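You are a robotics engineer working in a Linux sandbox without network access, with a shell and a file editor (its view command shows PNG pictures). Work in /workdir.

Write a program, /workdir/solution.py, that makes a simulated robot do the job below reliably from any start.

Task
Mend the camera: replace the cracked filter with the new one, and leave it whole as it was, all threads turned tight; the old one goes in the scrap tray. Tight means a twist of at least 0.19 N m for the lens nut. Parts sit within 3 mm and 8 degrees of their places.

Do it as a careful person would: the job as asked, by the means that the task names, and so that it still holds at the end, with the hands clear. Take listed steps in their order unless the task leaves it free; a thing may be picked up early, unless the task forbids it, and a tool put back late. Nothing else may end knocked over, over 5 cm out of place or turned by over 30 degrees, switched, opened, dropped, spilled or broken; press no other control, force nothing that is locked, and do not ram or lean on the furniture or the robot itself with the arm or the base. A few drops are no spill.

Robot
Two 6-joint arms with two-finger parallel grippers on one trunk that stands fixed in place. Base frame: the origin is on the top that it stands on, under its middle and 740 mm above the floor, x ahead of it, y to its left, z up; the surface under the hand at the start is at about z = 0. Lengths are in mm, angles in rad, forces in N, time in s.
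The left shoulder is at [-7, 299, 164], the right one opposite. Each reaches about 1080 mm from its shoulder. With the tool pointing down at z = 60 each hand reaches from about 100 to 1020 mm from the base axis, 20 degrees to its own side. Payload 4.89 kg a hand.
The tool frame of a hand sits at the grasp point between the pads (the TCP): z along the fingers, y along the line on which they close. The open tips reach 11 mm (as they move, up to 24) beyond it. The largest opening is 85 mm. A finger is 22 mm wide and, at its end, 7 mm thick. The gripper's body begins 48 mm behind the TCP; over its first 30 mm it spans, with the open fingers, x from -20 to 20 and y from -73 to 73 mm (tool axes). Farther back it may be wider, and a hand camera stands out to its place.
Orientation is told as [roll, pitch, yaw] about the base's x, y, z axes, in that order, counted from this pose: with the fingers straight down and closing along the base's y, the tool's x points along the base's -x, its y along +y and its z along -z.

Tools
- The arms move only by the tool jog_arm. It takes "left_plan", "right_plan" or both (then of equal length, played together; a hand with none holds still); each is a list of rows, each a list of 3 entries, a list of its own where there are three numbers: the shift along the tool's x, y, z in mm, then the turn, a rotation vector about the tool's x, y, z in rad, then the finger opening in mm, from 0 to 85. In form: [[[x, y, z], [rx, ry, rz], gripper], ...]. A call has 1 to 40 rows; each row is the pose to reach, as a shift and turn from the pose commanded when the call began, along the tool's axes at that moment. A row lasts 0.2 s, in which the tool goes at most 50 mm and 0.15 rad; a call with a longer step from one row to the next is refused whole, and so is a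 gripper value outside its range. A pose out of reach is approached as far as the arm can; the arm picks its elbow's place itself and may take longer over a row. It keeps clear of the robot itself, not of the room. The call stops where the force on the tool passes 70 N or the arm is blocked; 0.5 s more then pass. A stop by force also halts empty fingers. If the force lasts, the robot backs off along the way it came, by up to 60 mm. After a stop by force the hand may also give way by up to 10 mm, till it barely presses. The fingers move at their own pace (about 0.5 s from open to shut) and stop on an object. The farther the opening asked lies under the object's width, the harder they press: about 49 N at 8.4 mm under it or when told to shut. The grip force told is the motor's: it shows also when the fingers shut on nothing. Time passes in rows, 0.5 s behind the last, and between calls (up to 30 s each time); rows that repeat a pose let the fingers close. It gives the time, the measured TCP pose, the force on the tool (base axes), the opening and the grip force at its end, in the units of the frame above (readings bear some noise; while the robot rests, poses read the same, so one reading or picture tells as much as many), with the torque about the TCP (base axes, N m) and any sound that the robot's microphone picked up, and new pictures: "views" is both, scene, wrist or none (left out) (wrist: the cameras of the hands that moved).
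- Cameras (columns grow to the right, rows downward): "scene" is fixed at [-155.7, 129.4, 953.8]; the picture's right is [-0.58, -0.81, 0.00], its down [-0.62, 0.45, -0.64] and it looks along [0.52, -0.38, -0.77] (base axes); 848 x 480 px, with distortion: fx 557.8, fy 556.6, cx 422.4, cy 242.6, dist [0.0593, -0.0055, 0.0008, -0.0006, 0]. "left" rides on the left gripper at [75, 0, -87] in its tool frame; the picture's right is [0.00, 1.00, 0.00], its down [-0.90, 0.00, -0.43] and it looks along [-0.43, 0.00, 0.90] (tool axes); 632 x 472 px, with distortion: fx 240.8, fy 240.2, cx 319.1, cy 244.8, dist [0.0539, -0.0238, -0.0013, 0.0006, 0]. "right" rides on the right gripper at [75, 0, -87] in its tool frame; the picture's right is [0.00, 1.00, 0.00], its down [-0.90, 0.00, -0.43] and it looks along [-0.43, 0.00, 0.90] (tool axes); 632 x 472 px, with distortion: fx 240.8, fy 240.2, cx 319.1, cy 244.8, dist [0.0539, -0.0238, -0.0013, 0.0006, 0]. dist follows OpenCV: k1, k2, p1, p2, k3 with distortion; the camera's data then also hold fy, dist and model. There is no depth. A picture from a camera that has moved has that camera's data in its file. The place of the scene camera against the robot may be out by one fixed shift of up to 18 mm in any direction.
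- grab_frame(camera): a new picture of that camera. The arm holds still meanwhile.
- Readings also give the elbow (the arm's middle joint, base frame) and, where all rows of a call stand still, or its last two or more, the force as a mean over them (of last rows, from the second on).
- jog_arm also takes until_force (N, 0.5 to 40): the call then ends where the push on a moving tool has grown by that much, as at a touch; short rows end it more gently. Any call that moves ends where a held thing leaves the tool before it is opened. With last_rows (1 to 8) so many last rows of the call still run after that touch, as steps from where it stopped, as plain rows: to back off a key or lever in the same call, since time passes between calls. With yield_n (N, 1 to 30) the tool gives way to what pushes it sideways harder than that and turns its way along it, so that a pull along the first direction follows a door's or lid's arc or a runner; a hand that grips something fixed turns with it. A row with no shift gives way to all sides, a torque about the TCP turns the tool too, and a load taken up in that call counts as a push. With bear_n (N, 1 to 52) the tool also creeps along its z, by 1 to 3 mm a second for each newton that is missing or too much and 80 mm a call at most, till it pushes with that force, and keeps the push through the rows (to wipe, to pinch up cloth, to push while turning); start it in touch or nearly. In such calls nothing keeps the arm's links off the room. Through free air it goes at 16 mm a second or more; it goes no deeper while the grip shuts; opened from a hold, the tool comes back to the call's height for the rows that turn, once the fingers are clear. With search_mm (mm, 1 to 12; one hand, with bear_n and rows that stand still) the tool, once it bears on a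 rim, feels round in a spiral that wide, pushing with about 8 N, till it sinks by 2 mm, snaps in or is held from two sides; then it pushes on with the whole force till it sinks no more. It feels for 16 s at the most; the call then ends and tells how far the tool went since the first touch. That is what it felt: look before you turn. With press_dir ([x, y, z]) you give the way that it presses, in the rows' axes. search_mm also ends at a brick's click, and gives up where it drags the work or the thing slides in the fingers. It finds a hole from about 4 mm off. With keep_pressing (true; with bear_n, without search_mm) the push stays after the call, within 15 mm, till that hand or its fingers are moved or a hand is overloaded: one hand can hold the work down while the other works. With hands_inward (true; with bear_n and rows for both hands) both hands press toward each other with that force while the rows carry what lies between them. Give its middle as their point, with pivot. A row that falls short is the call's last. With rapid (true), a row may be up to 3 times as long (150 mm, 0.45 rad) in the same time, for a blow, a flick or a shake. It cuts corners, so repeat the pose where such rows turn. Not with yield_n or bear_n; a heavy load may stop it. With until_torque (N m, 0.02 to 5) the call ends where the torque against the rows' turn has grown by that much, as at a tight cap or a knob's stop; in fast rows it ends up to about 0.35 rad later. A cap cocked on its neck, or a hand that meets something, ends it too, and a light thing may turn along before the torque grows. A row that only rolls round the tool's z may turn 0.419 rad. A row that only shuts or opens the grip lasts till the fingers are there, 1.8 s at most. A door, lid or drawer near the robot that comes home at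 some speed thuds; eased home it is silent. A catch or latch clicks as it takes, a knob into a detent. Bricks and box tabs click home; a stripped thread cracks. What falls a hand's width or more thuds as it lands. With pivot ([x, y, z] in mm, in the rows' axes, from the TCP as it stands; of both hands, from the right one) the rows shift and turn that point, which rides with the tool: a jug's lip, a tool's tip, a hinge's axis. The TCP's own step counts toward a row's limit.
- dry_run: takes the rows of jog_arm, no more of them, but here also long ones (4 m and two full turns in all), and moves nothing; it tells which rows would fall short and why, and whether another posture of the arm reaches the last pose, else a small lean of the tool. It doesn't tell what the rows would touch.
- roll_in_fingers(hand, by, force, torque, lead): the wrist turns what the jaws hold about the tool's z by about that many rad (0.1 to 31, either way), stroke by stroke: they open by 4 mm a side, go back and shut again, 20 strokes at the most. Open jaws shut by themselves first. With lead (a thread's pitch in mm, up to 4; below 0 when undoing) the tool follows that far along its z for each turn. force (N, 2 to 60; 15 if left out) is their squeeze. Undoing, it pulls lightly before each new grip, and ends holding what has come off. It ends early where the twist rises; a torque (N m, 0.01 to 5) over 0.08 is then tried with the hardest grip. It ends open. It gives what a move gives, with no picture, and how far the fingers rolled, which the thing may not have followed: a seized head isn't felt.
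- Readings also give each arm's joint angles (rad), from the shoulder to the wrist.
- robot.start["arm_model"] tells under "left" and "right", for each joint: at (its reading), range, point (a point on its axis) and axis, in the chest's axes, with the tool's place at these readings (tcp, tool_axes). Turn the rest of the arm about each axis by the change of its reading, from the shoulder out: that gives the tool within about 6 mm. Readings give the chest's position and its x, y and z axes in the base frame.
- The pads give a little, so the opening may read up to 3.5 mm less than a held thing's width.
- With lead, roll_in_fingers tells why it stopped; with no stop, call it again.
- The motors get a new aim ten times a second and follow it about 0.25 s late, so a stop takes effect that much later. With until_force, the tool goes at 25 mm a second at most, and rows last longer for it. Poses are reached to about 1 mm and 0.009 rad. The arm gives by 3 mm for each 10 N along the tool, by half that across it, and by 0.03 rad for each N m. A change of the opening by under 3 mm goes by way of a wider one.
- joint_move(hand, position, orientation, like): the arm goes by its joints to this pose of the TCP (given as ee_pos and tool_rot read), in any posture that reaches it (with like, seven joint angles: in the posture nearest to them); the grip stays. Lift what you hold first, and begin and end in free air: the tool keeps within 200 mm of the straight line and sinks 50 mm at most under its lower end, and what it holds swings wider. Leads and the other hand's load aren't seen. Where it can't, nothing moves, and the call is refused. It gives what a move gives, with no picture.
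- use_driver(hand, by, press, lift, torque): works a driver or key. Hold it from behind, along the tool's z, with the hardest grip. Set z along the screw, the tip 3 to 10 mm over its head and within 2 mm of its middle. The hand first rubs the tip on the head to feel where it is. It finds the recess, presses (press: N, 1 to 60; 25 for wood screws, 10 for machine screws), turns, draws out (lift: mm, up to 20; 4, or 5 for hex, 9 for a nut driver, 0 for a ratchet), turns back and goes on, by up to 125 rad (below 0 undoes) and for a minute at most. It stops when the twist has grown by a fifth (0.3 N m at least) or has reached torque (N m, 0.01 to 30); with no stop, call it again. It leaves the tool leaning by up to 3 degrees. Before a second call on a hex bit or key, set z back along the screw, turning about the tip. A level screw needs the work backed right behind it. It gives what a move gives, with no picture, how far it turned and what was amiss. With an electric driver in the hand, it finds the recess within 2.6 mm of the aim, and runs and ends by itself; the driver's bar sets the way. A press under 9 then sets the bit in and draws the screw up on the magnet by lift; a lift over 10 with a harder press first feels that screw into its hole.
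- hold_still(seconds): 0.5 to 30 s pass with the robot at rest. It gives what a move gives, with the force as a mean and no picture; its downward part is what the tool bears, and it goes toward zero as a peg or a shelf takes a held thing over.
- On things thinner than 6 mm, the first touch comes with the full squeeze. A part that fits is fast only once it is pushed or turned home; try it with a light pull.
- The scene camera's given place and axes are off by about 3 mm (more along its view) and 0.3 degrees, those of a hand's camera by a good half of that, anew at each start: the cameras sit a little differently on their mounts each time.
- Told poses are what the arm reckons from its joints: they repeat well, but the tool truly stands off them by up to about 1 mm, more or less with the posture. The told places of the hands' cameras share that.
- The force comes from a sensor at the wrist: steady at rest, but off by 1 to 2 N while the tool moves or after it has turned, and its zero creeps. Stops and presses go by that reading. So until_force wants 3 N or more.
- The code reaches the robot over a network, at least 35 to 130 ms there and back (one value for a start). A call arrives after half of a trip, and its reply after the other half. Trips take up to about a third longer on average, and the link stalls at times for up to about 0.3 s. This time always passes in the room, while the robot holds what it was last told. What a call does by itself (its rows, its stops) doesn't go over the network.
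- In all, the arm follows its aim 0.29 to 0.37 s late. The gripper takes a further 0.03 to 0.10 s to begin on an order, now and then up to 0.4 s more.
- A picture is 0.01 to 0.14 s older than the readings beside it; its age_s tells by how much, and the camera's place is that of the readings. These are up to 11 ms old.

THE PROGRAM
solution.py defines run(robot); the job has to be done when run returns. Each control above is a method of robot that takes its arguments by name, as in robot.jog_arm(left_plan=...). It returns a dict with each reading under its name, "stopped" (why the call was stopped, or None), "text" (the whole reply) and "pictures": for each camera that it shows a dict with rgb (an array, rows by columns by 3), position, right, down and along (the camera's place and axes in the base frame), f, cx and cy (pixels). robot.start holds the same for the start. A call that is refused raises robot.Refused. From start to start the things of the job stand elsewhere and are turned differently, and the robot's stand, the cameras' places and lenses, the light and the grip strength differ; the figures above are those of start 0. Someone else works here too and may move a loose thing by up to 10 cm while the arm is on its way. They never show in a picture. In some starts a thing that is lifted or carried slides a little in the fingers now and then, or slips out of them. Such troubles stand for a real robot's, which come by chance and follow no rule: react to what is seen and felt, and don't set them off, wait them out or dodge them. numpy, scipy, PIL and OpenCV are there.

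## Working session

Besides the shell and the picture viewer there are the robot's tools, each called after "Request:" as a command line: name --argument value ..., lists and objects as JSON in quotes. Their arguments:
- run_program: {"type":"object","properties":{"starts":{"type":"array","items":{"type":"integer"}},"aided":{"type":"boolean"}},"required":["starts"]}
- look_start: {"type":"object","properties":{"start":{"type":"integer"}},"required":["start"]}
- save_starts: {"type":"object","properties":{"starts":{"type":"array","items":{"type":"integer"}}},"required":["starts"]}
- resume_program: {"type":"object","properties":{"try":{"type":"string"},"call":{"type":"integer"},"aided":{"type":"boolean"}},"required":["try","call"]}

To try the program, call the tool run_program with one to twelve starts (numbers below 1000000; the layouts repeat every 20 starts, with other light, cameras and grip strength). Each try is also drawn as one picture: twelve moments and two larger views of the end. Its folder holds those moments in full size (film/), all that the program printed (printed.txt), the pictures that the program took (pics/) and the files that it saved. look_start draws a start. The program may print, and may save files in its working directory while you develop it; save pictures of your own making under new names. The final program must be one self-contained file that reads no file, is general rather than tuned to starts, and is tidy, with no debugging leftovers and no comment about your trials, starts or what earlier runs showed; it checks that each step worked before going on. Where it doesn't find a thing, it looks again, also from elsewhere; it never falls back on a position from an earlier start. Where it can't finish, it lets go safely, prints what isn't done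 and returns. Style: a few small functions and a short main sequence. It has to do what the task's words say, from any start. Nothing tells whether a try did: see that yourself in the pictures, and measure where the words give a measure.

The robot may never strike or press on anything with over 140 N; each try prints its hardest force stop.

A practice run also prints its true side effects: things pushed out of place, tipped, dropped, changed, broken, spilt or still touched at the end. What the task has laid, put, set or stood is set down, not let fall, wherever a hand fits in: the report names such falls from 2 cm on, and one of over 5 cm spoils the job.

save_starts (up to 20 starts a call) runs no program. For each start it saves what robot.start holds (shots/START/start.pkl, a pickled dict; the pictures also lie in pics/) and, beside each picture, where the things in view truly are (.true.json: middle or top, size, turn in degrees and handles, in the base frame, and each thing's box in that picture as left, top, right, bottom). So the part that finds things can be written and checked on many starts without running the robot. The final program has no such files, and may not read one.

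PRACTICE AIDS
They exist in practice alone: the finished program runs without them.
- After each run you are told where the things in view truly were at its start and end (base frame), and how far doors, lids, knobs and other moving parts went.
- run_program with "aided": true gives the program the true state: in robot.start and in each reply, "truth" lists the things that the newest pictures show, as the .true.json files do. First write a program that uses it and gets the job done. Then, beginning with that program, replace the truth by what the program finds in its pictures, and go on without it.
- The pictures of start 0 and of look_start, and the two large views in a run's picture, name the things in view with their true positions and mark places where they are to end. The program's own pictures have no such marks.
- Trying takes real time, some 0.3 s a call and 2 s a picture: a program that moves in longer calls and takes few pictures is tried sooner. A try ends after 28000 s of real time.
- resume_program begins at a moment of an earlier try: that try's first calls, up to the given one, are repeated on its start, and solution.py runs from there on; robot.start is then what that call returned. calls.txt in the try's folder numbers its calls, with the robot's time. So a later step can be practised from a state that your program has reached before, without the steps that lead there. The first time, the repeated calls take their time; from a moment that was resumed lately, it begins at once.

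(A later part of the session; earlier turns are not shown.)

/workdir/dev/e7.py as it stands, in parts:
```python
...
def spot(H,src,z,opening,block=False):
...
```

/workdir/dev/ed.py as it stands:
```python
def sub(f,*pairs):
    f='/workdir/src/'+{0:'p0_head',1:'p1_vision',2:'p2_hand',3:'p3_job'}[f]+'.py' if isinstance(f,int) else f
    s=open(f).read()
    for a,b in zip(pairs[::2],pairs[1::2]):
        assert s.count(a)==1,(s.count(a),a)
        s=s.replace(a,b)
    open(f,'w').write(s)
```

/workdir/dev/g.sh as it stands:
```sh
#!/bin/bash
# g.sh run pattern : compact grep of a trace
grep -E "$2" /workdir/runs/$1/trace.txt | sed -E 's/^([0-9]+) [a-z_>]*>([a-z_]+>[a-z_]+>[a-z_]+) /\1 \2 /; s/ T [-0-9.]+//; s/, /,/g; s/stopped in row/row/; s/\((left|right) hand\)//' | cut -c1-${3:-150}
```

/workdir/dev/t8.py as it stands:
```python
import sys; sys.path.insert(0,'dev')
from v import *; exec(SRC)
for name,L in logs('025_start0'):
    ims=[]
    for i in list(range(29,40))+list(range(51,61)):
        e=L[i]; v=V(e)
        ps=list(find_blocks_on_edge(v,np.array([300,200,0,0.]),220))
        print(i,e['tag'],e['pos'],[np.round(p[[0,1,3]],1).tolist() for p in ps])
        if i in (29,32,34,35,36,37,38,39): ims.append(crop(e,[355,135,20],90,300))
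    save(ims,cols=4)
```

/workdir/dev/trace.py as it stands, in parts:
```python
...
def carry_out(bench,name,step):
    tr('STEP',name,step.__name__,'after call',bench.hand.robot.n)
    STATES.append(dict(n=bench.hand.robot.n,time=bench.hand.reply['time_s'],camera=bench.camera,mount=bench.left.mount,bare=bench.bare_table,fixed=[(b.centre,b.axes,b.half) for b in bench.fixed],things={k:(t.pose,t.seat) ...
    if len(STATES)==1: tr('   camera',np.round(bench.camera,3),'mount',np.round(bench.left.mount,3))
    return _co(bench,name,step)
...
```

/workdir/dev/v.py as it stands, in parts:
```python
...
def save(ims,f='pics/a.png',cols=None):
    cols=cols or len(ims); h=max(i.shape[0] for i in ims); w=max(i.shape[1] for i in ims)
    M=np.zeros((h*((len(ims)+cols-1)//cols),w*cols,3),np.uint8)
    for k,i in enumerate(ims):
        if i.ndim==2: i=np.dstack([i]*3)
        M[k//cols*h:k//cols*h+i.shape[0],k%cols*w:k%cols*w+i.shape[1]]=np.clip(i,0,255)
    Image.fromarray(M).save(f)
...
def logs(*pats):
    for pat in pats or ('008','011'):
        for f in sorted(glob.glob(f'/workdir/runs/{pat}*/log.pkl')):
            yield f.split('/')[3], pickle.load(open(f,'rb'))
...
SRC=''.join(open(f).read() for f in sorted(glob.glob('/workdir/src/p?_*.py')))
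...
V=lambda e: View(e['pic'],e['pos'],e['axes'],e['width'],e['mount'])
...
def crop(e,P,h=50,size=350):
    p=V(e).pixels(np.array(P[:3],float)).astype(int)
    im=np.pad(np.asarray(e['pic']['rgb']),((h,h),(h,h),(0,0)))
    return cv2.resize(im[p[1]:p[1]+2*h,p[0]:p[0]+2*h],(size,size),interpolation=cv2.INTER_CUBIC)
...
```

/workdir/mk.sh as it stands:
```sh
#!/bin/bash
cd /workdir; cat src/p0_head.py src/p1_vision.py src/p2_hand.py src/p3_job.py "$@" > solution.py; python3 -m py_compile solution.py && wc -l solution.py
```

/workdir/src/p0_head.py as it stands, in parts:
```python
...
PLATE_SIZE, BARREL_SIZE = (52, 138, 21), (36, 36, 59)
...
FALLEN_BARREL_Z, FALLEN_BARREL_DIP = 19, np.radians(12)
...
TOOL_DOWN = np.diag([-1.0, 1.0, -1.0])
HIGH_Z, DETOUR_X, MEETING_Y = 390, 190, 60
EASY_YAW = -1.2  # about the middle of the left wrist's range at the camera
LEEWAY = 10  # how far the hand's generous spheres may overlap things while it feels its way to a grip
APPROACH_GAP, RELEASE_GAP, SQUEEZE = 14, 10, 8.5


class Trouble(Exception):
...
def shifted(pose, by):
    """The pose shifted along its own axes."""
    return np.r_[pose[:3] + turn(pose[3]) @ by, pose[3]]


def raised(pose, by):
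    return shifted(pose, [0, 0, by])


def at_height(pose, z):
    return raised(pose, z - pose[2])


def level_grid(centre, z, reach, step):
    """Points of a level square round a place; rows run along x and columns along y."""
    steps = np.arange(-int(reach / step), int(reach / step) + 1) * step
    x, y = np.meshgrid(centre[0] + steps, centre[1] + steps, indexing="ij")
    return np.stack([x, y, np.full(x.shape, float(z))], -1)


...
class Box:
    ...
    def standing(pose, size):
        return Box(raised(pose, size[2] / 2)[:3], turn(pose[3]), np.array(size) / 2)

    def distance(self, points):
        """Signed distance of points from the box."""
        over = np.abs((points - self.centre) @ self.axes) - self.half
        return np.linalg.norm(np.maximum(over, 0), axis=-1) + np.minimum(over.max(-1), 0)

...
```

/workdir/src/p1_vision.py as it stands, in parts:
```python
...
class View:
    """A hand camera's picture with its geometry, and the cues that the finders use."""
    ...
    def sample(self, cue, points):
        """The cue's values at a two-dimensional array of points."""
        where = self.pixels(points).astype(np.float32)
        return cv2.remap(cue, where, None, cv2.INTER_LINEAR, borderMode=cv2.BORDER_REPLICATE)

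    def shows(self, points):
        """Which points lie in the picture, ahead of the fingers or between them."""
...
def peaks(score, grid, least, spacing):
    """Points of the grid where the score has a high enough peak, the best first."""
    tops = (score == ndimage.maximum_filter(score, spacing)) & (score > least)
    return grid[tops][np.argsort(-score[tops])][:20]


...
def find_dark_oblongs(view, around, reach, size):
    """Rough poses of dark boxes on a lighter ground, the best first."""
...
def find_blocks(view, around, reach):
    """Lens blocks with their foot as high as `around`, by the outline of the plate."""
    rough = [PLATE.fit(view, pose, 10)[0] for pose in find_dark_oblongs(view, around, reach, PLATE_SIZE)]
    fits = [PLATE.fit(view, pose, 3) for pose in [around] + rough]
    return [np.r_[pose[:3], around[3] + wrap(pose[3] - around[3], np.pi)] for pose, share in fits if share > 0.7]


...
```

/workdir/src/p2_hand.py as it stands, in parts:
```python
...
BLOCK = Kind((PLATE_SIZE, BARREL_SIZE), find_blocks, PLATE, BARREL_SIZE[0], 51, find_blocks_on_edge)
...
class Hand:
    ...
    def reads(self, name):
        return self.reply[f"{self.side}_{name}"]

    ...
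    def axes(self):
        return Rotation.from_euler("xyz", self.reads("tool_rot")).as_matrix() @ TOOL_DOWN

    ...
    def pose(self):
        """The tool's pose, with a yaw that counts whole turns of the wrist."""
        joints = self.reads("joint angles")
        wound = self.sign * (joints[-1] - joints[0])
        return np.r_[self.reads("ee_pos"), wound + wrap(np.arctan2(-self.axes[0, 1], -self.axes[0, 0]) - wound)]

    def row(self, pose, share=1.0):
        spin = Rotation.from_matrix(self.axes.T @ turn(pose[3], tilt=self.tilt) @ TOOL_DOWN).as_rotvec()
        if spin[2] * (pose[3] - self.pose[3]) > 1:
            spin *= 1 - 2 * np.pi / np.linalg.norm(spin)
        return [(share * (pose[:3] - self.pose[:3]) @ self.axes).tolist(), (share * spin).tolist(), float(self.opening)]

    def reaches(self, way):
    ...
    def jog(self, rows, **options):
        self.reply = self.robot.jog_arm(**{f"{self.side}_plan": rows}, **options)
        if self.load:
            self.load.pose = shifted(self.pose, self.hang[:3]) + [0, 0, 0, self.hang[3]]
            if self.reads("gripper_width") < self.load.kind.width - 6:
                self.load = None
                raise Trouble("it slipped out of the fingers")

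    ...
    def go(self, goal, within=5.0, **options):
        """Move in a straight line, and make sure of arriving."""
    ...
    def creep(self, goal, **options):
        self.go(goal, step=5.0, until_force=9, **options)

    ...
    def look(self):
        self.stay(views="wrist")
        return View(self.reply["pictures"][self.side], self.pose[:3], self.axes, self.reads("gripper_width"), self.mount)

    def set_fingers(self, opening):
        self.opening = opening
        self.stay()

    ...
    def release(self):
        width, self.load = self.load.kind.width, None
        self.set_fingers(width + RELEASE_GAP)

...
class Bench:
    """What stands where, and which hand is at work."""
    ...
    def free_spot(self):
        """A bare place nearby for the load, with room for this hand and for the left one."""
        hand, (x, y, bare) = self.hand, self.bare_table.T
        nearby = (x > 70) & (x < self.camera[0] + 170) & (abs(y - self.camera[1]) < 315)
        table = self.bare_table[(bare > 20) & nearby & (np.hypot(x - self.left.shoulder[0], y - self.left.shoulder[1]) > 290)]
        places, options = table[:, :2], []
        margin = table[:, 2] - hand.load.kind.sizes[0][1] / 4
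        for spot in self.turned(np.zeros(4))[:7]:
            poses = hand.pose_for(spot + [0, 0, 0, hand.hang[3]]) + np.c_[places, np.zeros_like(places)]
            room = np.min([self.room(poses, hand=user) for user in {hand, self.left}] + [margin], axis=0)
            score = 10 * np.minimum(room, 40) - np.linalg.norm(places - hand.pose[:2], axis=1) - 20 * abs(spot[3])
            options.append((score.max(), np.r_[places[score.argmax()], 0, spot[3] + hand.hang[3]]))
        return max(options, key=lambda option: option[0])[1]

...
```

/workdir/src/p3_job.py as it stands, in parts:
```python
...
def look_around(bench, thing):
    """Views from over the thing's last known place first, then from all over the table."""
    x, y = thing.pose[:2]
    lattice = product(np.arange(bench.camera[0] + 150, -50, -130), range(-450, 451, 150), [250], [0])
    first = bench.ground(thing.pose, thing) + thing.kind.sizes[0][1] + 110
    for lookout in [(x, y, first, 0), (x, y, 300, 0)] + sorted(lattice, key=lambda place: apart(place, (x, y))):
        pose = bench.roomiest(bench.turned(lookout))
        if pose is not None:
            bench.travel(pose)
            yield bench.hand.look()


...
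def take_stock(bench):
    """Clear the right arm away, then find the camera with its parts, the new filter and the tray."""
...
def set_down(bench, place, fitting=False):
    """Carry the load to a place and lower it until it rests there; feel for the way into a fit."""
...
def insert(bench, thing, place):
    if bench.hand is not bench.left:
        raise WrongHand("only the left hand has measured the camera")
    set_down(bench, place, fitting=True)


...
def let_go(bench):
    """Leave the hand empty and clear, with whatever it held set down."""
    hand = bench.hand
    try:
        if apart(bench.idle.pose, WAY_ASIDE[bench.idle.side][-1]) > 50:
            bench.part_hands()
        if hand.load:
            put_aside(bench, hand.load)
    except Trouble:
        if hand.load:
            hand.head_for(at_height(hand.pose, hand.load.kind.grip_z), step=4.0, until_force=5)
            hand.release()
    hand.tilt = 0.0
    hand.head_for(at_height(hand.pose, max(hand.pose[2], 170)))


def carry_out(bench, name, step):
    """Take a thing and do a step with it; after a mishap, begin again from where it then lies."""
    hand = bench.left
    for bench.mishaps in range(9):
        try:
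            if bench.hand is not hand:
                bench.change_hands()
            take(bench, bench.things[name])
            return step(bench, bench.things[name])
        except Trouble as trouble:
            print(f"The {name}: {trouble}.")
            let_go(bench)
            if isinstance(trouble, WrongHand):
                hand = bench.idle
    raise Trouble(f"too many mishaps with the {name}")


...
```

View /workdir/pics/a.png

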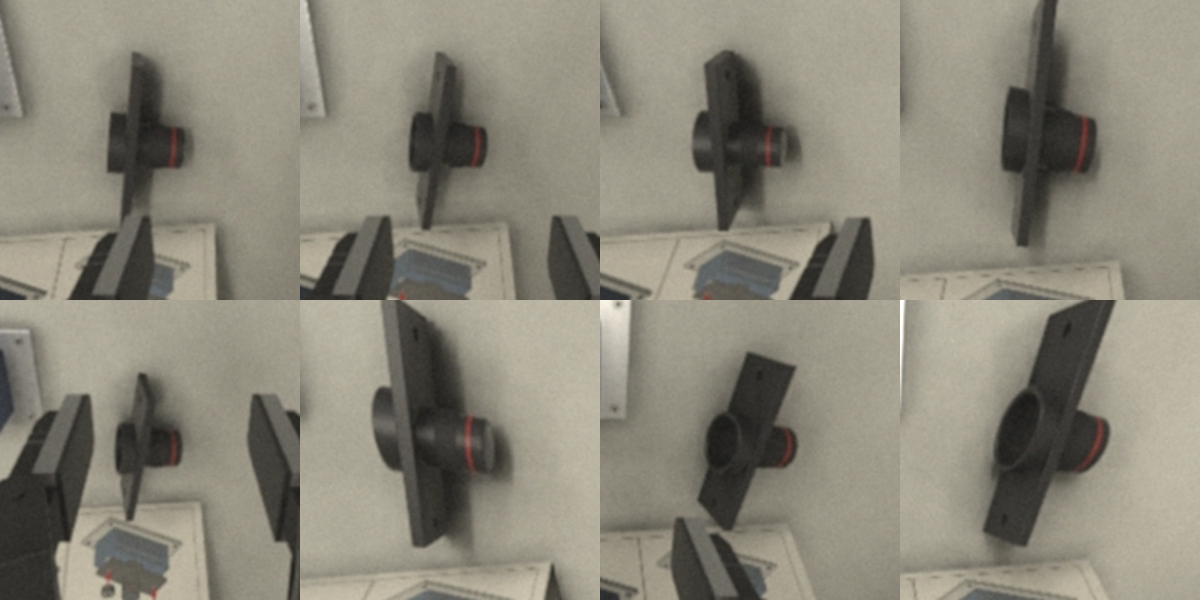

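```bash
cd /workdir && cat dev/ed.py; cat dev/t7.py; python3 - <<'E'
import sys; sys.path.insert(0,'dev'); from ed import sub
sub(1,'''    return [np.array([x, y, around[2], yaw]) for x, y, yaw in peaks(np.max(scores, 0), grid, 0.3, 25)]''',
'''    score = ndimage.gaussian_filter(np.max(scores, 0), 0.7, truncate=8)
    return [np.array([x, y, around[2], yaw]) for x, y, yaw in peaks(score, grid, 0.3, 25)]''',
'''yield min(sides, key=lambda side: view.sample(view.grey, level_grid(side, FALLEN_BARREL_Z, 8, 2.0)).mean())''',
'''yield max(sides, key=lambda side: view.sample(view.red, level_grid(side, BARREL_SIZE[0], 14, 1.0)).max())''',
'''poses under the barrel, with x toward the plate''','''poses under the barrel's red ring, with x toward the plate''')
sub(2,'''        giver.release()
''','''        giver.release()
        giver.go(giver.pose - np.r_[60 * giver.axes[:, 2], 0], step=15.0)
''')
E
python3 dev/t8.py | cut -c1-170; python3 dev/t7.py | tail -40
```

```text
def sub(f,*pairs):
    f='/workdir/src/'+{0:'p0_head',1:'p1_vision',2:'p2_hand',3:'p3_job'}[f]+'.py' if isinstance(f,int) else f
    s=open(f).read()
    for a,b in zip(pairs[::2],pairs[1::2]):
        assert s.count(a)==1,(s.count(a),a)
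        s=s.replace(a,b)
    open(f,'w').write(s)
import sys; sys.path.insert(0,'dev')
from v import *
exec(SRC)
class R: start=pickle.load(open(glob.glob('shots/*/start.pkl')[0],'rb'))
for n,L in logs(*sys.argv[1:]):
    b=Bench(R); views=[V(e) for e in L[:8]]; b.fixed+=find_leaflets(views)
    seen=[p for v in views for p in find_cameras(v,[*v.eye[:2],0],300) if b.in_sight(v,p) and all(x.distance(p[:3])>40 for x in b.fixed)]
    al=max(([o for o in seen if apart(o,p)<20] for p in seen),key=len); c=np.median(al,axis=0)
    print(n[9:],len(al),c[[0,1,3]].round(1),round(min(x.distance(c[:3]) for x in b.fixed)),[tuple(int(x) for x in p[:2]) for p in seen if apart(p,c)>45])
29 look_around [ 300.5  200.5  247.5] [[341.2, 157.5, 4.5], [341.9, -49.4, 3.2], [228.0, -52.0, 0.0], [515.6, 167.1, 1.7], [342.0, -100.0, 3.1], [228.0, -109.0, 0.0]]
30 look_around [ 300.3  200.5  300.1] [[356.2, 157.5, 4.5], [609.0, 173.0, 1.6], [228.0, -55.0, 0.0], [341.9, -52.4, 3.2], [228.0, -109.0, 0.0], [342.0, -109.0, 3.1], [90
31 approach [281.5 -41.9 154.5] [[228.0, -64.0, 0.0], [345.0, -64.0, 3.1], [363.8, 142.5, -1.4], [445.2, 81.0, 1.3]]
32 look_around [ 300.1  150.   250. ] [[356.2, 154.5, 4.5], [228.0, -55.0, 0.0], [341.9, -52.4, 3.2], [342.0, -109.0, 3.1], [150.0, -106.0, 0.0], [492.8, 97.4, 1.0], [453
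33 approach [ 359.6  129.    96.1] [[337.3, 114.8, 1.9], [483.0, 167.0, 1.6]]
34 look_around [ 300.2  299.6  249.9] [[343.8, 154.0, 4.5], [342.0, -37.0, 3.1], [342.0, -91.0, 3.1], [228.0, -10.0, 0.0], [102.0, 422.0, 0.0]]
35 look_around [ 430.4  150.4  249.5] [[356.2, 154.5, 4.5], [453.0, 509.0, 0.0], [469.0, -38.8, 0.3], [354.0, -58.0, 3.1], [507.0, 134.0, 3.1]]
36 look_around [ 170.4  150.4  251.7] [[344.2, 151.5, 4.5], [-9.0, -103.0, 1.6], [81.0, -19.0, 3.1], [216.0, -55.0, 0.0], [69.8, 383.6, -1.0], [-11.6, 43.9, -1.5], [144.0
37 look_around [ 431.   298.8  250.8] [[453.0, 464.0, 0.0], [355.8, 148.0, 4.5], [465.1, -69.6, 0.1], [514.2, 99.3, 3.5], [454.7, 165.8, 1.2], [283.7, 39.2, -1.2]]
38 look_around [301.   -0.2 251.7] [[231.0, -64.0, 0.0], [345.0, -64.0, 3.1], [338.2, 145.5, 4.5], [543.0, -36.0, 2.1], [156.0, -103.0, 0.0], [156.0, -106.0, 0.0], [156.0
39 look_around [ 430.6    0.3  251.8] [[352.8, 148.0, 4.5], [579.0, 11.0, 0.0], [330.0, -64.0, 3.1], [525.0, -10.0, 3.1], [518.0, 125.0, 2.6]]
51 look_around [ 354.9  108.8  247.7] [[356.2, 151.5, 4.5], [335.9, -58.4, 3.2], [541.2, -14.7, 3.5], [591.0, 188.0, 1.6], [147.6, 353.8, 2.5], [436.7, 159.2, -1.2]]
52 look_around [ 354.5  109.2  300.2] [[356.2, 151.5, 4.5], [228.0, -61.0, 0.0], [335.9, -61.4, 3.2], [543.2, 14.2, 3.9], [80.8, 386.2, -0.8], [438.8, 151.5, -1.4], [513.
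53 look_around [ 300.8  150.1  251. ] [[356.2, 151.5, 4.5], [228.0, -58.0, 0.0], [341.9, -55.4, 3.2], [81.8, 386.6, -1.0], [480.8, -79.6, 1.0]]
54 look_around [ 429.8  149.7  250.6] [[353.2, 154.5, 4.5], [579.0, -52.0, 0.0], [542.0, -5.7, 3.8], [507.0, 131.0, 3.1], [432.4, 151.9, -1.5]]
55 look_around [ 299.1    0.6  249.9] [[231.0, -61.0, 0.0], [342.0, -61.0, 3.1], [350.2, 139.5, 4.5], [528.2, 115.8, 2.4]]
56 look_around [ 430.4    0.2  250.4] [[348.7, 146.2, 4.3], [330.0, -64.0, 3.1], [525.0, -7.0, 3.1], [609.2, 101.2, 3.9]]
57 look_around [ 170.3  149.5  251.1] [[219.0, -58.0, 0.0], [312.2, -18.8, 3.9], [65.8, 377.2, -0.8], [57.0, 485.0, 3.1], [-9.0, 461.0, -1.6], [76.8, 411.0, 1.8]]
58 look_around [ 300.5  300.1  251.8] [[353.2, 157.5, 4.5], [417.0, 410.0, 0.0], [95.8, 410.7, -0.4], [530.0, 120.3, 3.8], [332.9, 4.6, 3.2], [434.3, 70.8, 1.1]]
59 look_around [ 430.2  299.9  252.6] [[515.2, 217.5, 4.5], [350.8, 124.8, 0.8], [511.2, 105.3, 3.5]]
60 look_around [ 169.5    0.7  252.9] [[-9.0, 68.0, -1.6], [344.6, 139.9, 4.6], [219.0, -64.0, 0.0], [80.2, 358.5, 4.5]]Traceback (most recent call last):
  File "/workdir/dev/t7.py", line 6, in <module>
    b=Bench(R); views=[V(e) for e in L[:8]]; b.fixed+=find_leaflets(views)
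                       ~^^^
  File "<string>", line 1020, in <lambda>
KeyError: 'mount'
```

```bash
cd /workdir && python3 - <<'E'
import sys; sys.path.insert(0,'dev'); from ed import sub
sub(1,'''    score = ndimage.gaussian_filter(np.max(scores, 0), 0.7, truncate=8)
    return [np.array([x, y, around[2], yaw]) for x, y, yaw in peaks(score, grid, 0.3, 25)]''',
'''    return [np.array([x, y, around[2], yaw]) for x, y, yaw in peaks(np.max(scores, 0), grid, 0.3, 25)]''',
'''    for pose in find_dark_oblongs(view, around, reach, (20, PLATE_SIZE[1], PLATE_SIZE[0] / 2)):
        sides = [shifted(pose + [0, 0, 0, yaw], [-30, 0, 0]) for yaw in (0, np.pi)]
        yield max(sides, key=lambda side: view.sample(view.red, level_grid(side, BARREL_SIZE[0], 14, 1.0)).max())''',
'''    plates = find_dark_oblongs(view, around, reach, (20, PLATE_SIZE[1], PLATE_SIZE[0] / 2))
    sides = [shifted(plate + [0, 0, 0, yaw], [-30, 0, 0]) for plate in plates for yaw in (0, np.pi)]
    return [side for side in sides if view.sample(view.red, level_grid(side, BARREL_SIZE[0], 14, 1.0)).max() > 0.3]''')
E
python3 dev/t8.py | cut -c1-170
cat > dev/side2.py <<'E'

def lay_on_side(bench,thing,spot,yaw):
    hand=bench.hand; k=thing.kind
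    place=np.array([*spot,0,np.pi/2+hand.hang[3]]); set_down(bench,place); hand.go(raised(hand.pose,60))
    def rel(d,w,n,**k): hand.jog([[(np.array(d)@hand.axes*i/n).tolist(),(np.array([0,0,w])@hand.axes*i/n).tolist(),hand.opening] for i in range(1,n+1)],**k)
    hand.tilt=0.6; u=np.array([0,np.sin(.6),-np.cos(.6),0]); tip=np.array([spot[0],spot[1]+3,34 if k is BLOCK else 9,np.pi/2])
    hand.go(raised(tip-23.5*u,50)); hand.creep(tip-23.5*u); hand.set_fingers(k.width-8.5); hand.go(raised(hand.pose,50))
    hand.tilt=-0.95; hand.go(hand.pose)
    rel([0,0,0],yaw,8); rel([0,0,-80],0,20,until_force=6); hand.set_fingers(k.width+8)
    rel([0,0,150],0,12); rel([0,0,0],-yaw,8)
    hand.tilt=0; hand.go(np.array([*spot,200,0])); thing.pose=np.array([spot[0]-50,spot[1]+40,100,0])
def _run(robot):
    bench=Bench(robot); take_stock(bench); rng=np.random.default_rng(int(bench.camera[0]*100)); c=bench.camera
    def lay(bench,thing): lay_on_side(bench,thing,(c[0]+70,c[1]+225),rng.uniform(-.6,.2))
    try:
        for key,st in [('left nut',put_aside),('right nut',put_aside),('lens block',lay),('lens block',put_in_place)]: carry_out(bench,key,st)
    except Trouble as t: print(t)
E
./mk.sh dev/trace.py dev/side2.py
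```

```text
29 look_around [ 300.5  200.5  247.5] [[341.2, 157.5, 4.5]]
30 look_around [ 300.3  200.5  300.1] [[356.2, 157.5, 4.5]]
31 approach [281.5 -41.9 154.5] [[363.8, 142.5, -1.4]]
32 look_around [ 300.1  150.   250. ] [[356.2, 154.5, 4.5], [489.8, 100.4, 1.0], [524.2, 149.6, 4.1]]
33 approach [ 359.6  129.    96.1] []
34 look_around [ 300.2  299.6  249.9] [[343.8, 154.0, 4.5]]
35 look_around [ 430.4  150.4  249.5] [[356.2, 154.5, 4.5], [504.0, 131.0, 3.1]]
36 look_around [ 170.4  150.4  251.7] [[344.2, 151.5, 4.5]]
37 look_around [ 431.   298.8  250.8] [[355.8, 148.0, 4.5], [514.2, 99.3, 3.5]]
38 look_around [301.   -0.2 251.7] [[338.2, 145.5, 4.5]]
39 look_around [ 430.6    0.3  251.8] [[349.8, 148.0, 4.5]]
51 look_around [ 354.9  108.8  247.7] [[356.2, 151.5, 4.5]]
52 look_around [ 354.5  109.2  300.2] [[356.2, 151.5, 4.5]]
53 look_around [ 300.8  150.1  251. ] [[356.2, 151.5, 4.5]]
54 look_around [ 429.8  149.7  250.6] [[353.2, 154.5, 4.5], [507.0, 128.0, 3.1], [507.0, 134.0, 3.1], [507.0, 131.0, 3.1], [507.0, 137.0, 3.1]]
55 look_around [ 299.1    0.6  249.9] []
56 look_around [ 430.4    0.2  250.4] [[345.7, 146.2, 4.3]]
57 look_around [ 170.3  149.5  251.1] []
58 look_around [ 300.5  300.1  251.8] [[353.2, 157.5, 4.5], [484.0, 81.7, 0.7], [530.0, 120.3, 3.8]]
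59 look_around [ 430.2  299.9  252.6] [[511.2, 105.3, 3.5]]
60 look_around [ 169.5    0.7  252.9] [[344.6, 139.9, 4.6]]
1083 solution.py
```

Request:
run_program --starts '[0,9,3,6]'

```text
start 0: the program ran to its end; ended at 1045 s after 418 calls; force stops 0; side effects: none; picture: runs/026_start0/film.png
truly, at the start (base frame, mm): new filter middle [175.0, -89.0, 7.0], turned -114.0 degrees; lens block middle [280.0, -65.0, 89.0], turned -90.0 degrees; lens nut middle [280.0, -9.0, 88.0], turned -90.0 degrees; lens nut middle [280.0, -121.0, 88.0], turned -90.0 degrees; scrap tray top [280.0, -385.0, 4.0], turned -90.0 degrees; leaflet middle [545.0, -15.0, 133.0], turned -86.0 degrees; notebook middle [560.0, -535.0, 7.0], turned -83.0 degrees; masking tape middle [575.0, -800.0, 13.0], turned -90.0 degrees
truly, at the end (base frame, mm): new filter middle [175.0, -89.0, 7.0], turned -114.0 degrees; lens block middle [351.0, 133.0, 24.0], turned 4.0 degrees; lens nut middle [171.0, -185.0, 8.0], turned -158.0 degrees; cracked filter middle [280.0, -65.0, 65.0], turned -90.0 degrees; scrap tray top [280.0, -385.0, 4.0], turned -90.0 degrees; scrap tray middle [280.0, -385.0, 11.0], turned -90.0 degrees; leaflet middle [545.0, -15.0, 133.0], turned -86.0 degrees
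The lens block: the hand was stopped on its way.
The lens block: the hand was stopped on its way.
The lens block: the hand was stopped on its way.
The lens block: the hand was stopped on its way.
The lens block: this hand cannot get at it.
The lens block: the hand was stopped on its way.
The lens block: the hand was stopped on its way.
The lens block: the hand was stopped on its way.
The lens block: the hand was stopped on its way.
too many mishaps with the lens block

start 9: the program ran to its end; ended at 862 s after 320 calls; force stops 0; side effects: none; picture: runs/026_start9/film.png
truly, at the start (base frame, mm): new filter middle [395.0, -190.0, 7.0], turned -89.0 degrees; lens block middle [280.0, -15.0, 89.0], turned -90.0 degrees; lens nut middle [280.0, 41.0, 88.0], turned -90.0 degrees; lens nut middle [280.0, -71.0, 88.0], turned -90.0 degrees; scrap tray top [280.0, -335.0, 4.0], turned -90.0 degrees; leaflet middle [562.0, -108.0, 133.0], turned -94.0 degrees; notebook middle [560.0, -485.0, 7.0], turned -83.0 degrees; scrap tray middle [280.0, -335.0, 11.0], turned -90.0 degrees
truly, at the end (base frame, mm): new filter middle [395.0, -190.0, 7.0], turned -89.0 degrees; lens block middle [280.0, -15.0, 89.0], turned 90.0 degrees; lens nut middle [172.0, 93.0, 8.0], turned -144.0 degrees; lens nut middle [172.0, -122.0, 8.0], turned -158.0 degrees; scrap tray top [280.0, -335.0, 4.0], turned -90.0 degrees; leaflet middle [562.0, -108.0, 133.0], turned -94.0 degrees; scrap tray middle [280.0, -335.0, 11.0], turned -90.0 degrees
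The lens block: it lay on its side.

start 3: the program ran to its end; ended at 904 s after 319 calls; force stops 0; side effects: none; picture: runs/026_start3/film.png
truly, at the start (base frame, mm): new filter middle [322.0, -238.0, 7.0], turned 117.0 degrees; lens block middle [230.0, -65.0, 89.0], turned -90.0 degrees; lens nut middle [230.0, -9.0, 88.0], turned -90.0 degrees; lens nut middle [230.0, -121.0, 88.0], turned -90.0 degrees; scrap tray top [165.0, -291.0, 4.0], turned -27.0 degrees; leaflet middle [449.0, 26.0, 133.0], turned -98.0 degrees; notebook middle [510.0, -535.0, 7.0], turned -83.0 degrees; masking tape middle [525.0, -800.0, 13.0], turned -90.0 degrees
truly, at the end (base frame, mm): new filter middle [322.0, -238.0, 7.0], turned 117.0 degrees; lens block middle [230.0, -65.0, 89.0], turned 90.0 degrees; lens nut middle [195.0, 102.0, 8.0], turned 173.0 degrees; lens nut middle [110.0, -137.0, 8.0], turned -44.0 degrees; scrap tray top [165.0, -291.0, 4.0], turned -27.0 degrees; leaflet middle [450.0, 26.0, 133.0], turned -98.0 degrees; scrap tray middle [165.0, -291.0, 11.0], turned -27.0 degrees
The right nut: it slipped out of the fingers.
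The lens block: it lay on its side.

start 6: the program ran to its end; ended at 815 s after 295 calls; force stops 0; side effects: none; picture: runs/026_start6/film.png
truly, at the start (base frame, mm): new filter middle [225.0, -70.0, 7.0], turned 173.0 degrees; lens block middle [280.0, 85.0, 89.0], turned -90.0 degrees; lens nut middle [280.0, 141.0, 88.0], turned -90.0 degrees; lens nut middle [280.0, 29.0, 88.0], turned -90.0 degrees; scrap tray top [316.0, -189.0, 4.0], turned 134.0 degrees; leaflet middle [506.0, 189.0, 133.0], turned -79.0 degrees; scrap tray middle [316.0, -189.0, 11.0], turned 134.0 degrees; parts bin middle [570.0, 585.0, 63.0], turned -90.0 degrees; notebook middle [560.0, -385.0, 7.0], turned -83.0 degrees
truly, at the end (base frame, mm): new filter middle [225.0, -70.0, 7.0], turned 173.0 degrees; lens block middle [280.0, 85.0, 89.0], turned 90.0 degrees; lens nut middle [298.0, 244.0, 8.0], turned -94.0 degrees; lens nut middle [388.0, -35.0, 8.0], turned -144.0 degrees; scrap tray top [316.0, -189.0, 4.0], turned 134.0 degrees; leaflet middle [531.0, 188.0, 133.0], turned -85.0 degrees; scrap tray middle [316.0, -189.0, 11.0], turned 134.0 degrees; white mailer left front ear middle [32.0, -1004.0, 2.0], turned to -0.0 degrees (shut 90.0, open 0.0)
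truly, parts that move: white mailer left front ear turns from 90 (shut) to 0 (open) degrees: -0 at the start, -0 to -0 on the way, -0 at the end
The lens block: it slipped out of the fingers.
The lens block: it has shifted in the fingers.
```

```bash
cd /workdir && dev/g.sh 026_start0 "STEP|right_block|row " 190 | tail -42; echo; dev/g.sh 026_start6 "STEP|row |lay|hang" 170 | tail -60
```

```text
STEP left nut put_aside after call 36
61 _run>put_aside>set_down l 266.3 [388.3,54.8,26.2] [0.003,0.0] F [0.0,-0.3,-0.5] w 25.2 49.0   row 11 : the force on the tool changed by as muc  
STEP right nut put_aside after call 64
86 _run>put_aside>set_down l 472.1 [171.6,-185.0,26.1] [0.0,-0.005] F [-0.2,0.5,1.6] w 25.2 49.0   row 11 : the force on the tool changed by as muc  
STEP lens block lay after call 89
107 lay>lay_on_side>set_down l 504.4 [350.0,158.9,51.0] [-0.004,1.574] F [0.1,0.8,-1.6] w 36.0 43.1   row 11 : the force on the tool changed by as muc  
116 lay>lay_on_side>rel l 524.7 [349.6,150.2,35.7] [0.955,1.632] F [0.0,0.4,-1.5] w 36.0 43.4   row 19 : the force on the tool changed by as muc  
STEP lens block put_in_place after call 120
194 approach>creep>go l 672.5 [363.0,129.7,73.3] [-0.002,-1.512] F [0.9,0.6,0.4] w 50.0 0.2   row 7 : the force on the tool changed by as much  
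255 approach>creep>go l 769.8 [362.9,129.8,73.3] [-0.002,-1.508] F [-0.1,-0.2,1.4] w 50.0 0.4   row 7 : the force on the tool changed by as much  
292 approach>creep>go l 831.9 [363.0,132.2,73.5] [-0.005,-1.508] F [-0.9,0.7,1.6] w 50.0 0.3   row 7 : the force on the tool changed by as much  
303 approach>creep>go l 847.0 [361.8,136.9,72.9] [0.003,-1.51] F [-0.1,-1.6,1.3] w 50.0 0.1   row 7 : the force on the tool changed by as much  
390 grip_pose>roomiest>reaches DRY left hand would fall short: row 2,3 (row 2: joint 3 at its end (1 is at the shoulder); sh
391 grip_pose>roomiest>reaches DRY left hand would fall short: row 2,3 (row 2: joint 3 at its end (1 is at the shoulder); sh
392 grip_pose>roomiest>reaches DRY left hand would fall short: row 2,3 (row 2: joint 3 at its end (1 is at the shoulder); sh
393 grip_pose>roomiest>reaches DRY left hand would fall short: row 2,3 (row 2: joint 3 at its end (1 is at the shoulder); sh
394 grip_pose>roomiest>reaches DRY left hand would fall short: row 2,3 (row 2: joint 3 at its end (1 is at the shoulder); sh
395 grip_pose>roomiest>reaches DRY left hand would fall short: row 2,3 (row 2: joint 3 at its end (1 is at the shoulder); sh
396 grip_pose>roomiest>reaches DRY left hand would fall short: row 2,3 (row 2: joint 3 at its end (1 is at the shoulder); sh
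397 grip_pose>roomiest>reaches DRY left hand would fall short: row 2,3 (row 2: joint 3 at its end (1 is at the shoulder); sh
398 grip_pose>roomiest>reaches DRY left hand would fall short: row 2,3 (row 2: joint 3 at its end (1 is at the shoulder); sh
399 grip_pose>roomiest>reaches DRY left hand would fall short: row 2,3 (row 2: joint 3 at its end (1 is at the shoulder); sh
400 grip_pose>roomiest>reaches DRY left hand would fall short: row 2,3 (row 2: joint 3 at its end (1 is at the shoulder); sh
401 grip_pose>roomiest>reaches DRY left hand would fall short: row 2,3 (row 2: joint 3 at its end (1 is at the shoulder); sh

101 lay>lay_on_side>set_down l 495.4 [350.6,309.6,50.6] [0.0,1.571] F [-0.2,-0.1,-0.1] w 36.0 38.1   row 11 : the force on the tool changed by as muc  
102 release>set_fingers>stay l 496.5 [350.5,309.5,50.6] [-0.007,1.571] F [-0.3,0.1,-0.5] w 45.9 0.1     
103 lay>lay_on_side>go l 497.9 [350.5,310.0,110.5] [0.003,1.571] F [-0.2,-0.4,-1.5] w 45.9 0.0     
104 lay>lay_on_side>go l 499.9 [350.4,299.3,103.4] [-0.602,1.571] F [0.2,-0.1,-0.4] w 45.9 0.0     
105 lay_on_side>creep>go l 503.0 [350.1,299.8,54.0] [-0.597,1.569] F [-0.3,0.0,-0.1] w 45.9 0.1     
106 lay_on_side>set_fingers>stay l 504.8 [350.1,299.7,54.2] [-0.597,1.569] F [-0.2,0.3,-0.1] w 36.0 37.7     
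107 lay>lay_on_side>go l 506.2 [349.7,300.0,103.9] [-0.597,1.569] F [0.4,0.2,-2.4] w 36.0 37.7     
108 lay>lay_on_side>go l 509.6 [349.3,299.7,103.8] [0.944,1.56] F [-1.2,-0.1,-2.1] w 36.0 37.8     
109 lay>lay_on_side>rel l 511.9 [349.7,299.8,103.4] [0.95,1.203] F [0.5,-1.1,-1.2] w 36.0 38.0     
110 lay>lay_on_side>rel l 515.5 [350.3,299.7,53.8] [0.947,1.201] F [0.5,0.3,-1.9] w 36.0 37.4   row 15 : the force on the tool changed by as muc  
111 lay_on_side>set_fingers>stay l 516.6 [350.4,299.8,53.6] [0.949,1.201] F [0.3,0.4,-0.3] w 44.1 0.0     
112 lay>lay_on_side>rel l 519.8 [349.2,299.7,203.1] [0.947,1.203] F [0.1,0.6,0.0] w 44.1 0.1     
113 lay>lay_on_side>rel l 522.1 [349.4,299.9,203.2] [0.951,1.571] F [-1.3,0.9,-0.4] w 44.1 0.1     
114 lay>lay_on_side>go l 525.7 [350.4,310.0,200.5] [-0.002,-0.003] F [2.7,-1.6,2.5] w 44.1 0.1     
STEP lens block put_in_place after call 114
196 look_around>roomiest>reaches DRY left hand would fall short: row 2,3 (row 2: the arm would meet the other arm; short by 27
197 look_around>roomiest>reaches DRY left hand would fall short: row 2,3 (row 2: the arm would meet the other arm; short by 27
198 look_around>roomiest>reaches DRY left hand would fall short: row 2,3 (row 2: the arm would meet the other arm; short by 27
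199 look_around>roomiest>reaches DRY left hand would fall short: row 2,3 (row 2: the arm would meet the other arm; short by 27
200 look_around>roomiest>reaches DRY left hand would fall short: row 2,3 (row 2: the arm would meet the other arm; short by 27
201 look_around>roomiest>reaches DRY left hand would fall short: row 2,3 (row 2: the arm would meet the other arm; short by 27
202 look_around>roomiest>reaches DRY left hand would fall short: row 2,3 (row 2: the arm would meet the other arm; short by 27
203 look_around>roomiest>reaches DRY left hand would fall short: row 2,3 (row 2: the arm would meet the other arm; short by 27
204 look_around>roomiest>reaches DRY left hand would fall short: row 2,3 (row 2: the arm would meet the other arm; short by 27
205 look_around>roomiest>reaches DRY left hand would fall short: row 2,3 (row 2: the arm would meet the other arm; short by 27
206 look_around>roomiest>reaches DRY left hand would fall short: row 2,3 (row 2: the arm would meet the other arm; short by 27
207 look_around>roomiest>reaches DRY left hand would fall short: row 2,3 (row 2: the arm would meet the other arm; short by 27
208 look_around>roomiest>reaches DRY left hand would fall short: row 2,3 (row 2: the arm would meet the other arm; short by 38
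209 look_around>roomiest>reaches DRY left hand would fall short: row 2,3 (row 2: the arm would meet the other arm; short by 38
210 look_around>roomiest>reaches DRY left hand would fall short: row 2,3 (row 2: the arm would meet the other arm; short by 38
211 look_around>roomiest>reaches DRY left hand would fall short: row 2,3 (row 2: the arm would meet the other arm; short by 38
212 look_around>roomiest>reaches DRY left hand would fall short: row 2,3 (row 2: the arm would meet the other arm; short by 38
213 look_around>roomiest>reaches DRY left hand would fall short: row 2,3 (row 2: the arm would meet the other arm; short by 38
214 look_around>roomiest>reaches DRY left hand would fall short: row 2,3 (row 2: the arm would meet the other arm; short by 38
215 look_around>roomiest>reaches DRY left hand would fall short: row 2,3 (row 2: the arm would meet the other arm; short by 38
216 look_around>roomiest>reaches DRY left hand would fall short: row 2,3 (row 2: the arm would meet the other arm; short by 38
217 look_around>roomiest>reaches DRY left hand would fall short: row 2,3 (row 2: the arm would meet the other arm; short by 38
218 look_around>roomiest>reaches DRY left hand would fall short: row 2,3 (row 2: the arm would meet the other arm; short by 38
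219 look_around>roomiest>reaches DRY left hand would fall short: row 2,3 (row 2: the arm would meet the other arm; short by 38
220 look_around>roomiest>reaches DRY left hand would fall short: row 2,3 (row 2: the arm would meet the other arm; short by 17
221 look_around>roomiest>reaches DRY left hand would fall short: row 2,3 (row 2: the arm would meet the other arm; short by 17
222 look_around>roomiest>reaches DRY left hand would fall short: row 2,3 (row 2: the arm would meet the other arm; short by 17
223 look_around>roomiest>reaches DRY left hand would fall short: row 2,3 (row 2: the arm would meet the other arm; short by 17
224 look_around>roomiest>reaches DRY left hand would fall short: row 2,3 (row 2: the arm would meet the other arm; short by 17
225 look_around>roomiest>reaches DRY left hand would fall short: row 2,3 (row 2: the arm would meet the other arm; short by 17
226 look_around>roomiest>reaches DRY left hand would fall short: row 2,3 (row 2: the arm would meet the other arm; short by 17
227 look_around>roomiest>reaches DRY left hand would fall short: row 2,3 (row 2: the arm would meet the other arm; short by 17
228 look_around>roomiest>reaches DRY left hand would fall short: row 2,3 (row 2: the arm would meet the other arm; short by 17
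229 look_around>roomiest>reaches DRY left hand would fall short: row 2,3 (row 2: the arm would meet the other arm; short by 17
230 look_around>roomiest>reaches DRY left hand would fall short: row 2,3 (row 2: the arm would meet the other arm; short by 17
231 look_around>roomiest>reaches DRY left hand would fall short: row 2,3 (row 2: the arm would meet the other arm; short by 17
   hang [ -0.34    0.238 -28.9     3.147]
237 change_hands>travel>go l 711.3 [352.8,290.6,267.1] [-0.004,1.187] F [0.9,0.2,-1.4] w 27.9 0.0   row 8 : the held thing left the tool; the comman  [-0.  -0.5  0.   2.1
   hang [  0.881   0.005 -50.3     3.151]
   hang [  0.337   0.088 -50.3     3.153]
266 let_go>put_aside>set_down l 763.7 [135.8,109.2,52.3] [-0.001,-0.527] F [0.1,0.0,-1.6] w 35.7 36.8   row 11 : the force on the tool changed by as muc  
   hang [  0.217   0.024 -51.5    -0.001]
   hang [  0.193   0.164 -51.5     0.   ]
   hang [  0.193   0.164 -51.556   0.   ]
292 put_in_place>insert>set_down l 811.5 [279.6,84.2,110.7] [0.0,0.0] F [-0.1,0.3,-1.8] w 36.0 38.2   row 12 : the force on the tool changed by as muc  
```

```bash
cd /workdir && cat > dev/t9.py <<'E'
import sys; sys.path.insert(0,'dev')
from v import *; exec(SRC)
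ims=[]
for name,L in logs('026_start0','026_start3','018_start11[0-5]'):
    n=0
    for i,e in enumerate(L):
        if e['tag'] in('approach','take') and 45<e['width']<52 and abs(e['width']-50)<1:
            P=np.r_[e['pos'][:2],e['pos'][2]-45]
            n+=1
            if n<=(4 if name=='026_start0' else 2): ims.append(crop(e,P,130,300)); print(name,i,e['pos'])
save(ims[:12],cols=4)
E
python3 dev/t9.py
```

```text
026_start0 20 [280.  -65.5 154.7]
026_start0 24 [ 358.8  140.7   96.4]
026_start0 26 [ 359.6  140.4   96.3]
026_start0 29 [ 358.6  130.    96.2]
026_start3 23 [229.9 -65.5 154.8]
026_start3 27 [228.8 -37.9 154.2]
```

View /workdir/pics/a.png

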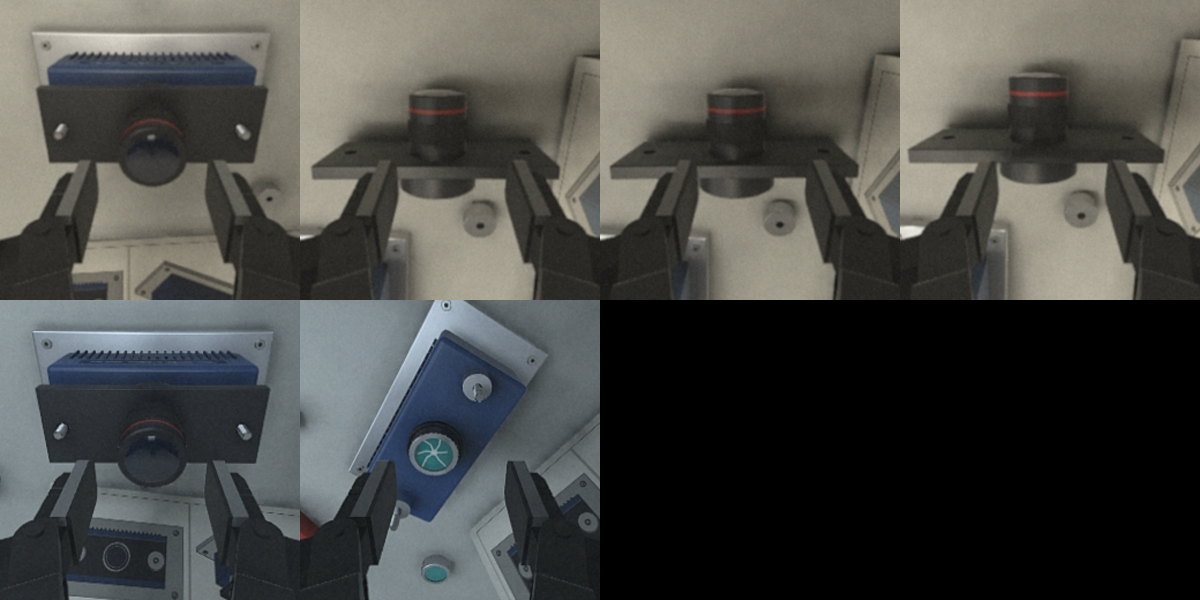

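```bash
cd /workdir && ls runs | sed 's/_.*//' | uniq -c | tail -15; cat > dev/t9.py <<'E'
import sys; sys.path.insert(0,'dev')
from v import *; exec(SRC)
def stat(view,pose):
    grid = level_grid(pose, pose[2]+PLATE_SIZE[2], 75, 3.0)
    m=(Box.standing(pose, (44,130,30)).distance(grid) < 0)&view.shows(grid)
    if m.sum()<10: return 9,9
    face = view.sample(view.grey, grid)[m]
    return round(float(face.std()/face.mean()),2), round(float(np.median(view.sample(view.blue,grid)[m])),2)
for name,L in logs('026','018'):
    out=[]
    for i,e in enumerate(L):
        if 'things' in e and 'lens block' in e['things'] and abs(e['width']-50)<1:
            v=V(e); p=e['things']['lens block']
            for z in (0,59):
                for q in find_blocks(v,at_height(p,z),10)[:1]:
                    if abs(z-p[2])<10 or p[2]>80: out.append((e['tag'][:2],z,int(e['pos'][2]),*stat(v,q)))
    print(name,*[' '.join(map(str,o))+' |' for o in out[:12]])
E
python3 dev/t9.py
```

```text
      4 012
     12 013
      5 014
      1 015
      1 016
      1 017
     12 018
      1 019
      1 020
      1 021
      1 022
      2 023
      2 024
      2 025
      4 026
026_start0 lo 59 307 0.21 0.03 | ap 59 154 0.22 0.02 | ap 0 96 0.39 -0.01 | ap 0 96 0.33 -0.01 | lo 0 250 0.36 -0.01 | lo 0 250 0.38 -0.01 | lo 0 250 0.36 0.0 | lo 0 250 0.15 0.02 | ap 0 96 0.35 -0.01 | lo 0 251 0.36 0.02 | lo 0 249 0.32 0.02 | ap 0 95 0.35 -0.01 |
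026_start3 lo 59 306 0.21 0.04 | ap 59 154 0.22 0.03 | lo 0 248 0.18 0.04 | ap 0 96 0.16 0.03 |
026_start6 lo 59 306 0.22 0.02 | ap 59 155 0.2 0.02 | lo 0 300 0.22 0.03 | ap 0 95 0.13 0.02 | lo 0 248 0.23 0.03 | ap 0 96 0.36 0.02 |
026_start9 lo 59 306 0.22 0.04 | ap 59 155 0.23 0.03 | lo 0 247 0.22 0.04 | ap 0 95 0.22 0.03 |
018_start101
018_start105 lo 59 307 0.22 0.03 | pi 59 155 0.22 0.03 | lo 0 247 0.22 0.04 | pi 0 96 0.17 0.03 |
018_start108 lo 59 306 0.2 0.04 | pi 59 155 0.22 0.03 | lo 0 247 0.18 0.04 | pi 0 96 0.12 0.03 | lo 0 247 0.21 0.04 | lo 0 250 0.21 0.04 | lo 0 249 0.22 0.04 | lo 0 250 0.21 0.04 | lo 0 250 0.22 0.04 | lo 0 250 0.22 0.04 | lo 0 249 0.22 0.04 |
018_start110 lo 59 307 0.21 0.03 | pi 59 154 0.24 0.02 | lo 0 247 0.16 0.03 | pi 0 96 0.11 0.02 |
018_start112 lo 59 307 0.2 0.03 | pi 59 155 0.23 0.03 | lo 0 247 0.23 0.03 | pi 0 96 0.15 0.03 |
018_start114 lo 59 306 0.22 0.03 | pi 59 155 0.22 0.03 | lo 0 247 0.25 0.04 | pi 0 96 0.16 0.03 |
018_start115 lo 59 306 0.22 0.04 | pi 59 155 0.21 0.04 | lo 0 248 0.17 0.04 | pi 0 96 0.12 0.04 |
018_start116 lo 59 307 0.21 0.04 | pi 59 155 0.23 0.03 | lo 0 248 0.19 0.04 | pi 0 96 0.11 0.03 |
018_start117 lo 59 307 0.22 0.03 | pi 59 155 0.23 0.02 | lo 0 248 0.19 0.03 | pi 0 96 0.09 0.03 |
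018_start118 lo 59 307 0.22 0.03 | pi 59 155 0.22 0.02 | lo 0 248 0.2 0.03 | pi 0 95 0.12 0.01 |
018_start119 lo 59 306 0.2 0.04 | pi 59 155 0.24 0.05 | lo 0 248 0.2 0.05 | pi 0 96 0.09 0.05 |
018_start29 lo 59 308 0.2 0.05 | pi 59 154 0.22 0.04 | lo 0 248 0.21 0.04 | pi 0 96 0.11 0.04 |
```

```bash
cd /workdir && python3 - <<'E'
import sys; sys.path.insert(0,'dev'); from ed import sub
sub(0,'''HIGH_Z, DETOUR_X, MEETING_Y = 390, 190, 60
''','''HIGH_Z, CLEAR_Z, DETOUR_X, MEETING_Y = 390, 250, 190, 60
''','''APPROACH_GAP, RELEASE_GAP, SQUEEZE = 14, 10, 8.5
''','''APPROACH_GAP, RELEASE_GAP, SQUEEZE = 14, 10, 8.5
ATTEMPTS = 9
''')
sub(2,'''        return View(self.reply["pictures"][self.side], self.pose[:3], self.axes, self.reads("gripper_width"), self.mount)
''','''        picture = self.reply["pictures"][self.side]
        return View(picture, self.pose[:3], self.axes, self.reads("gripper_width"), self.mount)
''','''        return [(share * (pose[:3] - self.pose[:3]) @ self.axes).tolist(), (share * spin).tolist(), float(self.opening)]
''','''        shift = (pose[:3] - self.pose[:3]) @ self.axes
        return [(share * shift).tolist(), (share * spin).tolist(), float(self.opening)]
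''','''        table = self.bare_table[(bare > 20) & nearby & (np.hypot(x - self.left.shoulder[0], y - self.left.shoulder[1]) > 290)]
''','''        in_reach = np.linalg.norm(self.bare_table[:, :2] - self.left.shoulder, axis=1) > 290
        table = self.bare_table[(bare > 20) & nearby & in_reach]
''')
sub(3,'''max(hand.pose[2], 170)''','''max(hand.pose[2], CLEAR_Z)''','''range(-450, 451, 150), [250], [0])''','''range(-450, 451, 150), [CLEAR_Z], [0])''',
'''    for bench.mishaps in range(9):
        try:''','''    for attempt in range(ATTEMPTS):
        bench.mishaps = attempt
        try:''')
E
./mk.sh dev/trace.py; awk 'length>120' src/*.py
```

```text
1071 solution.py
```

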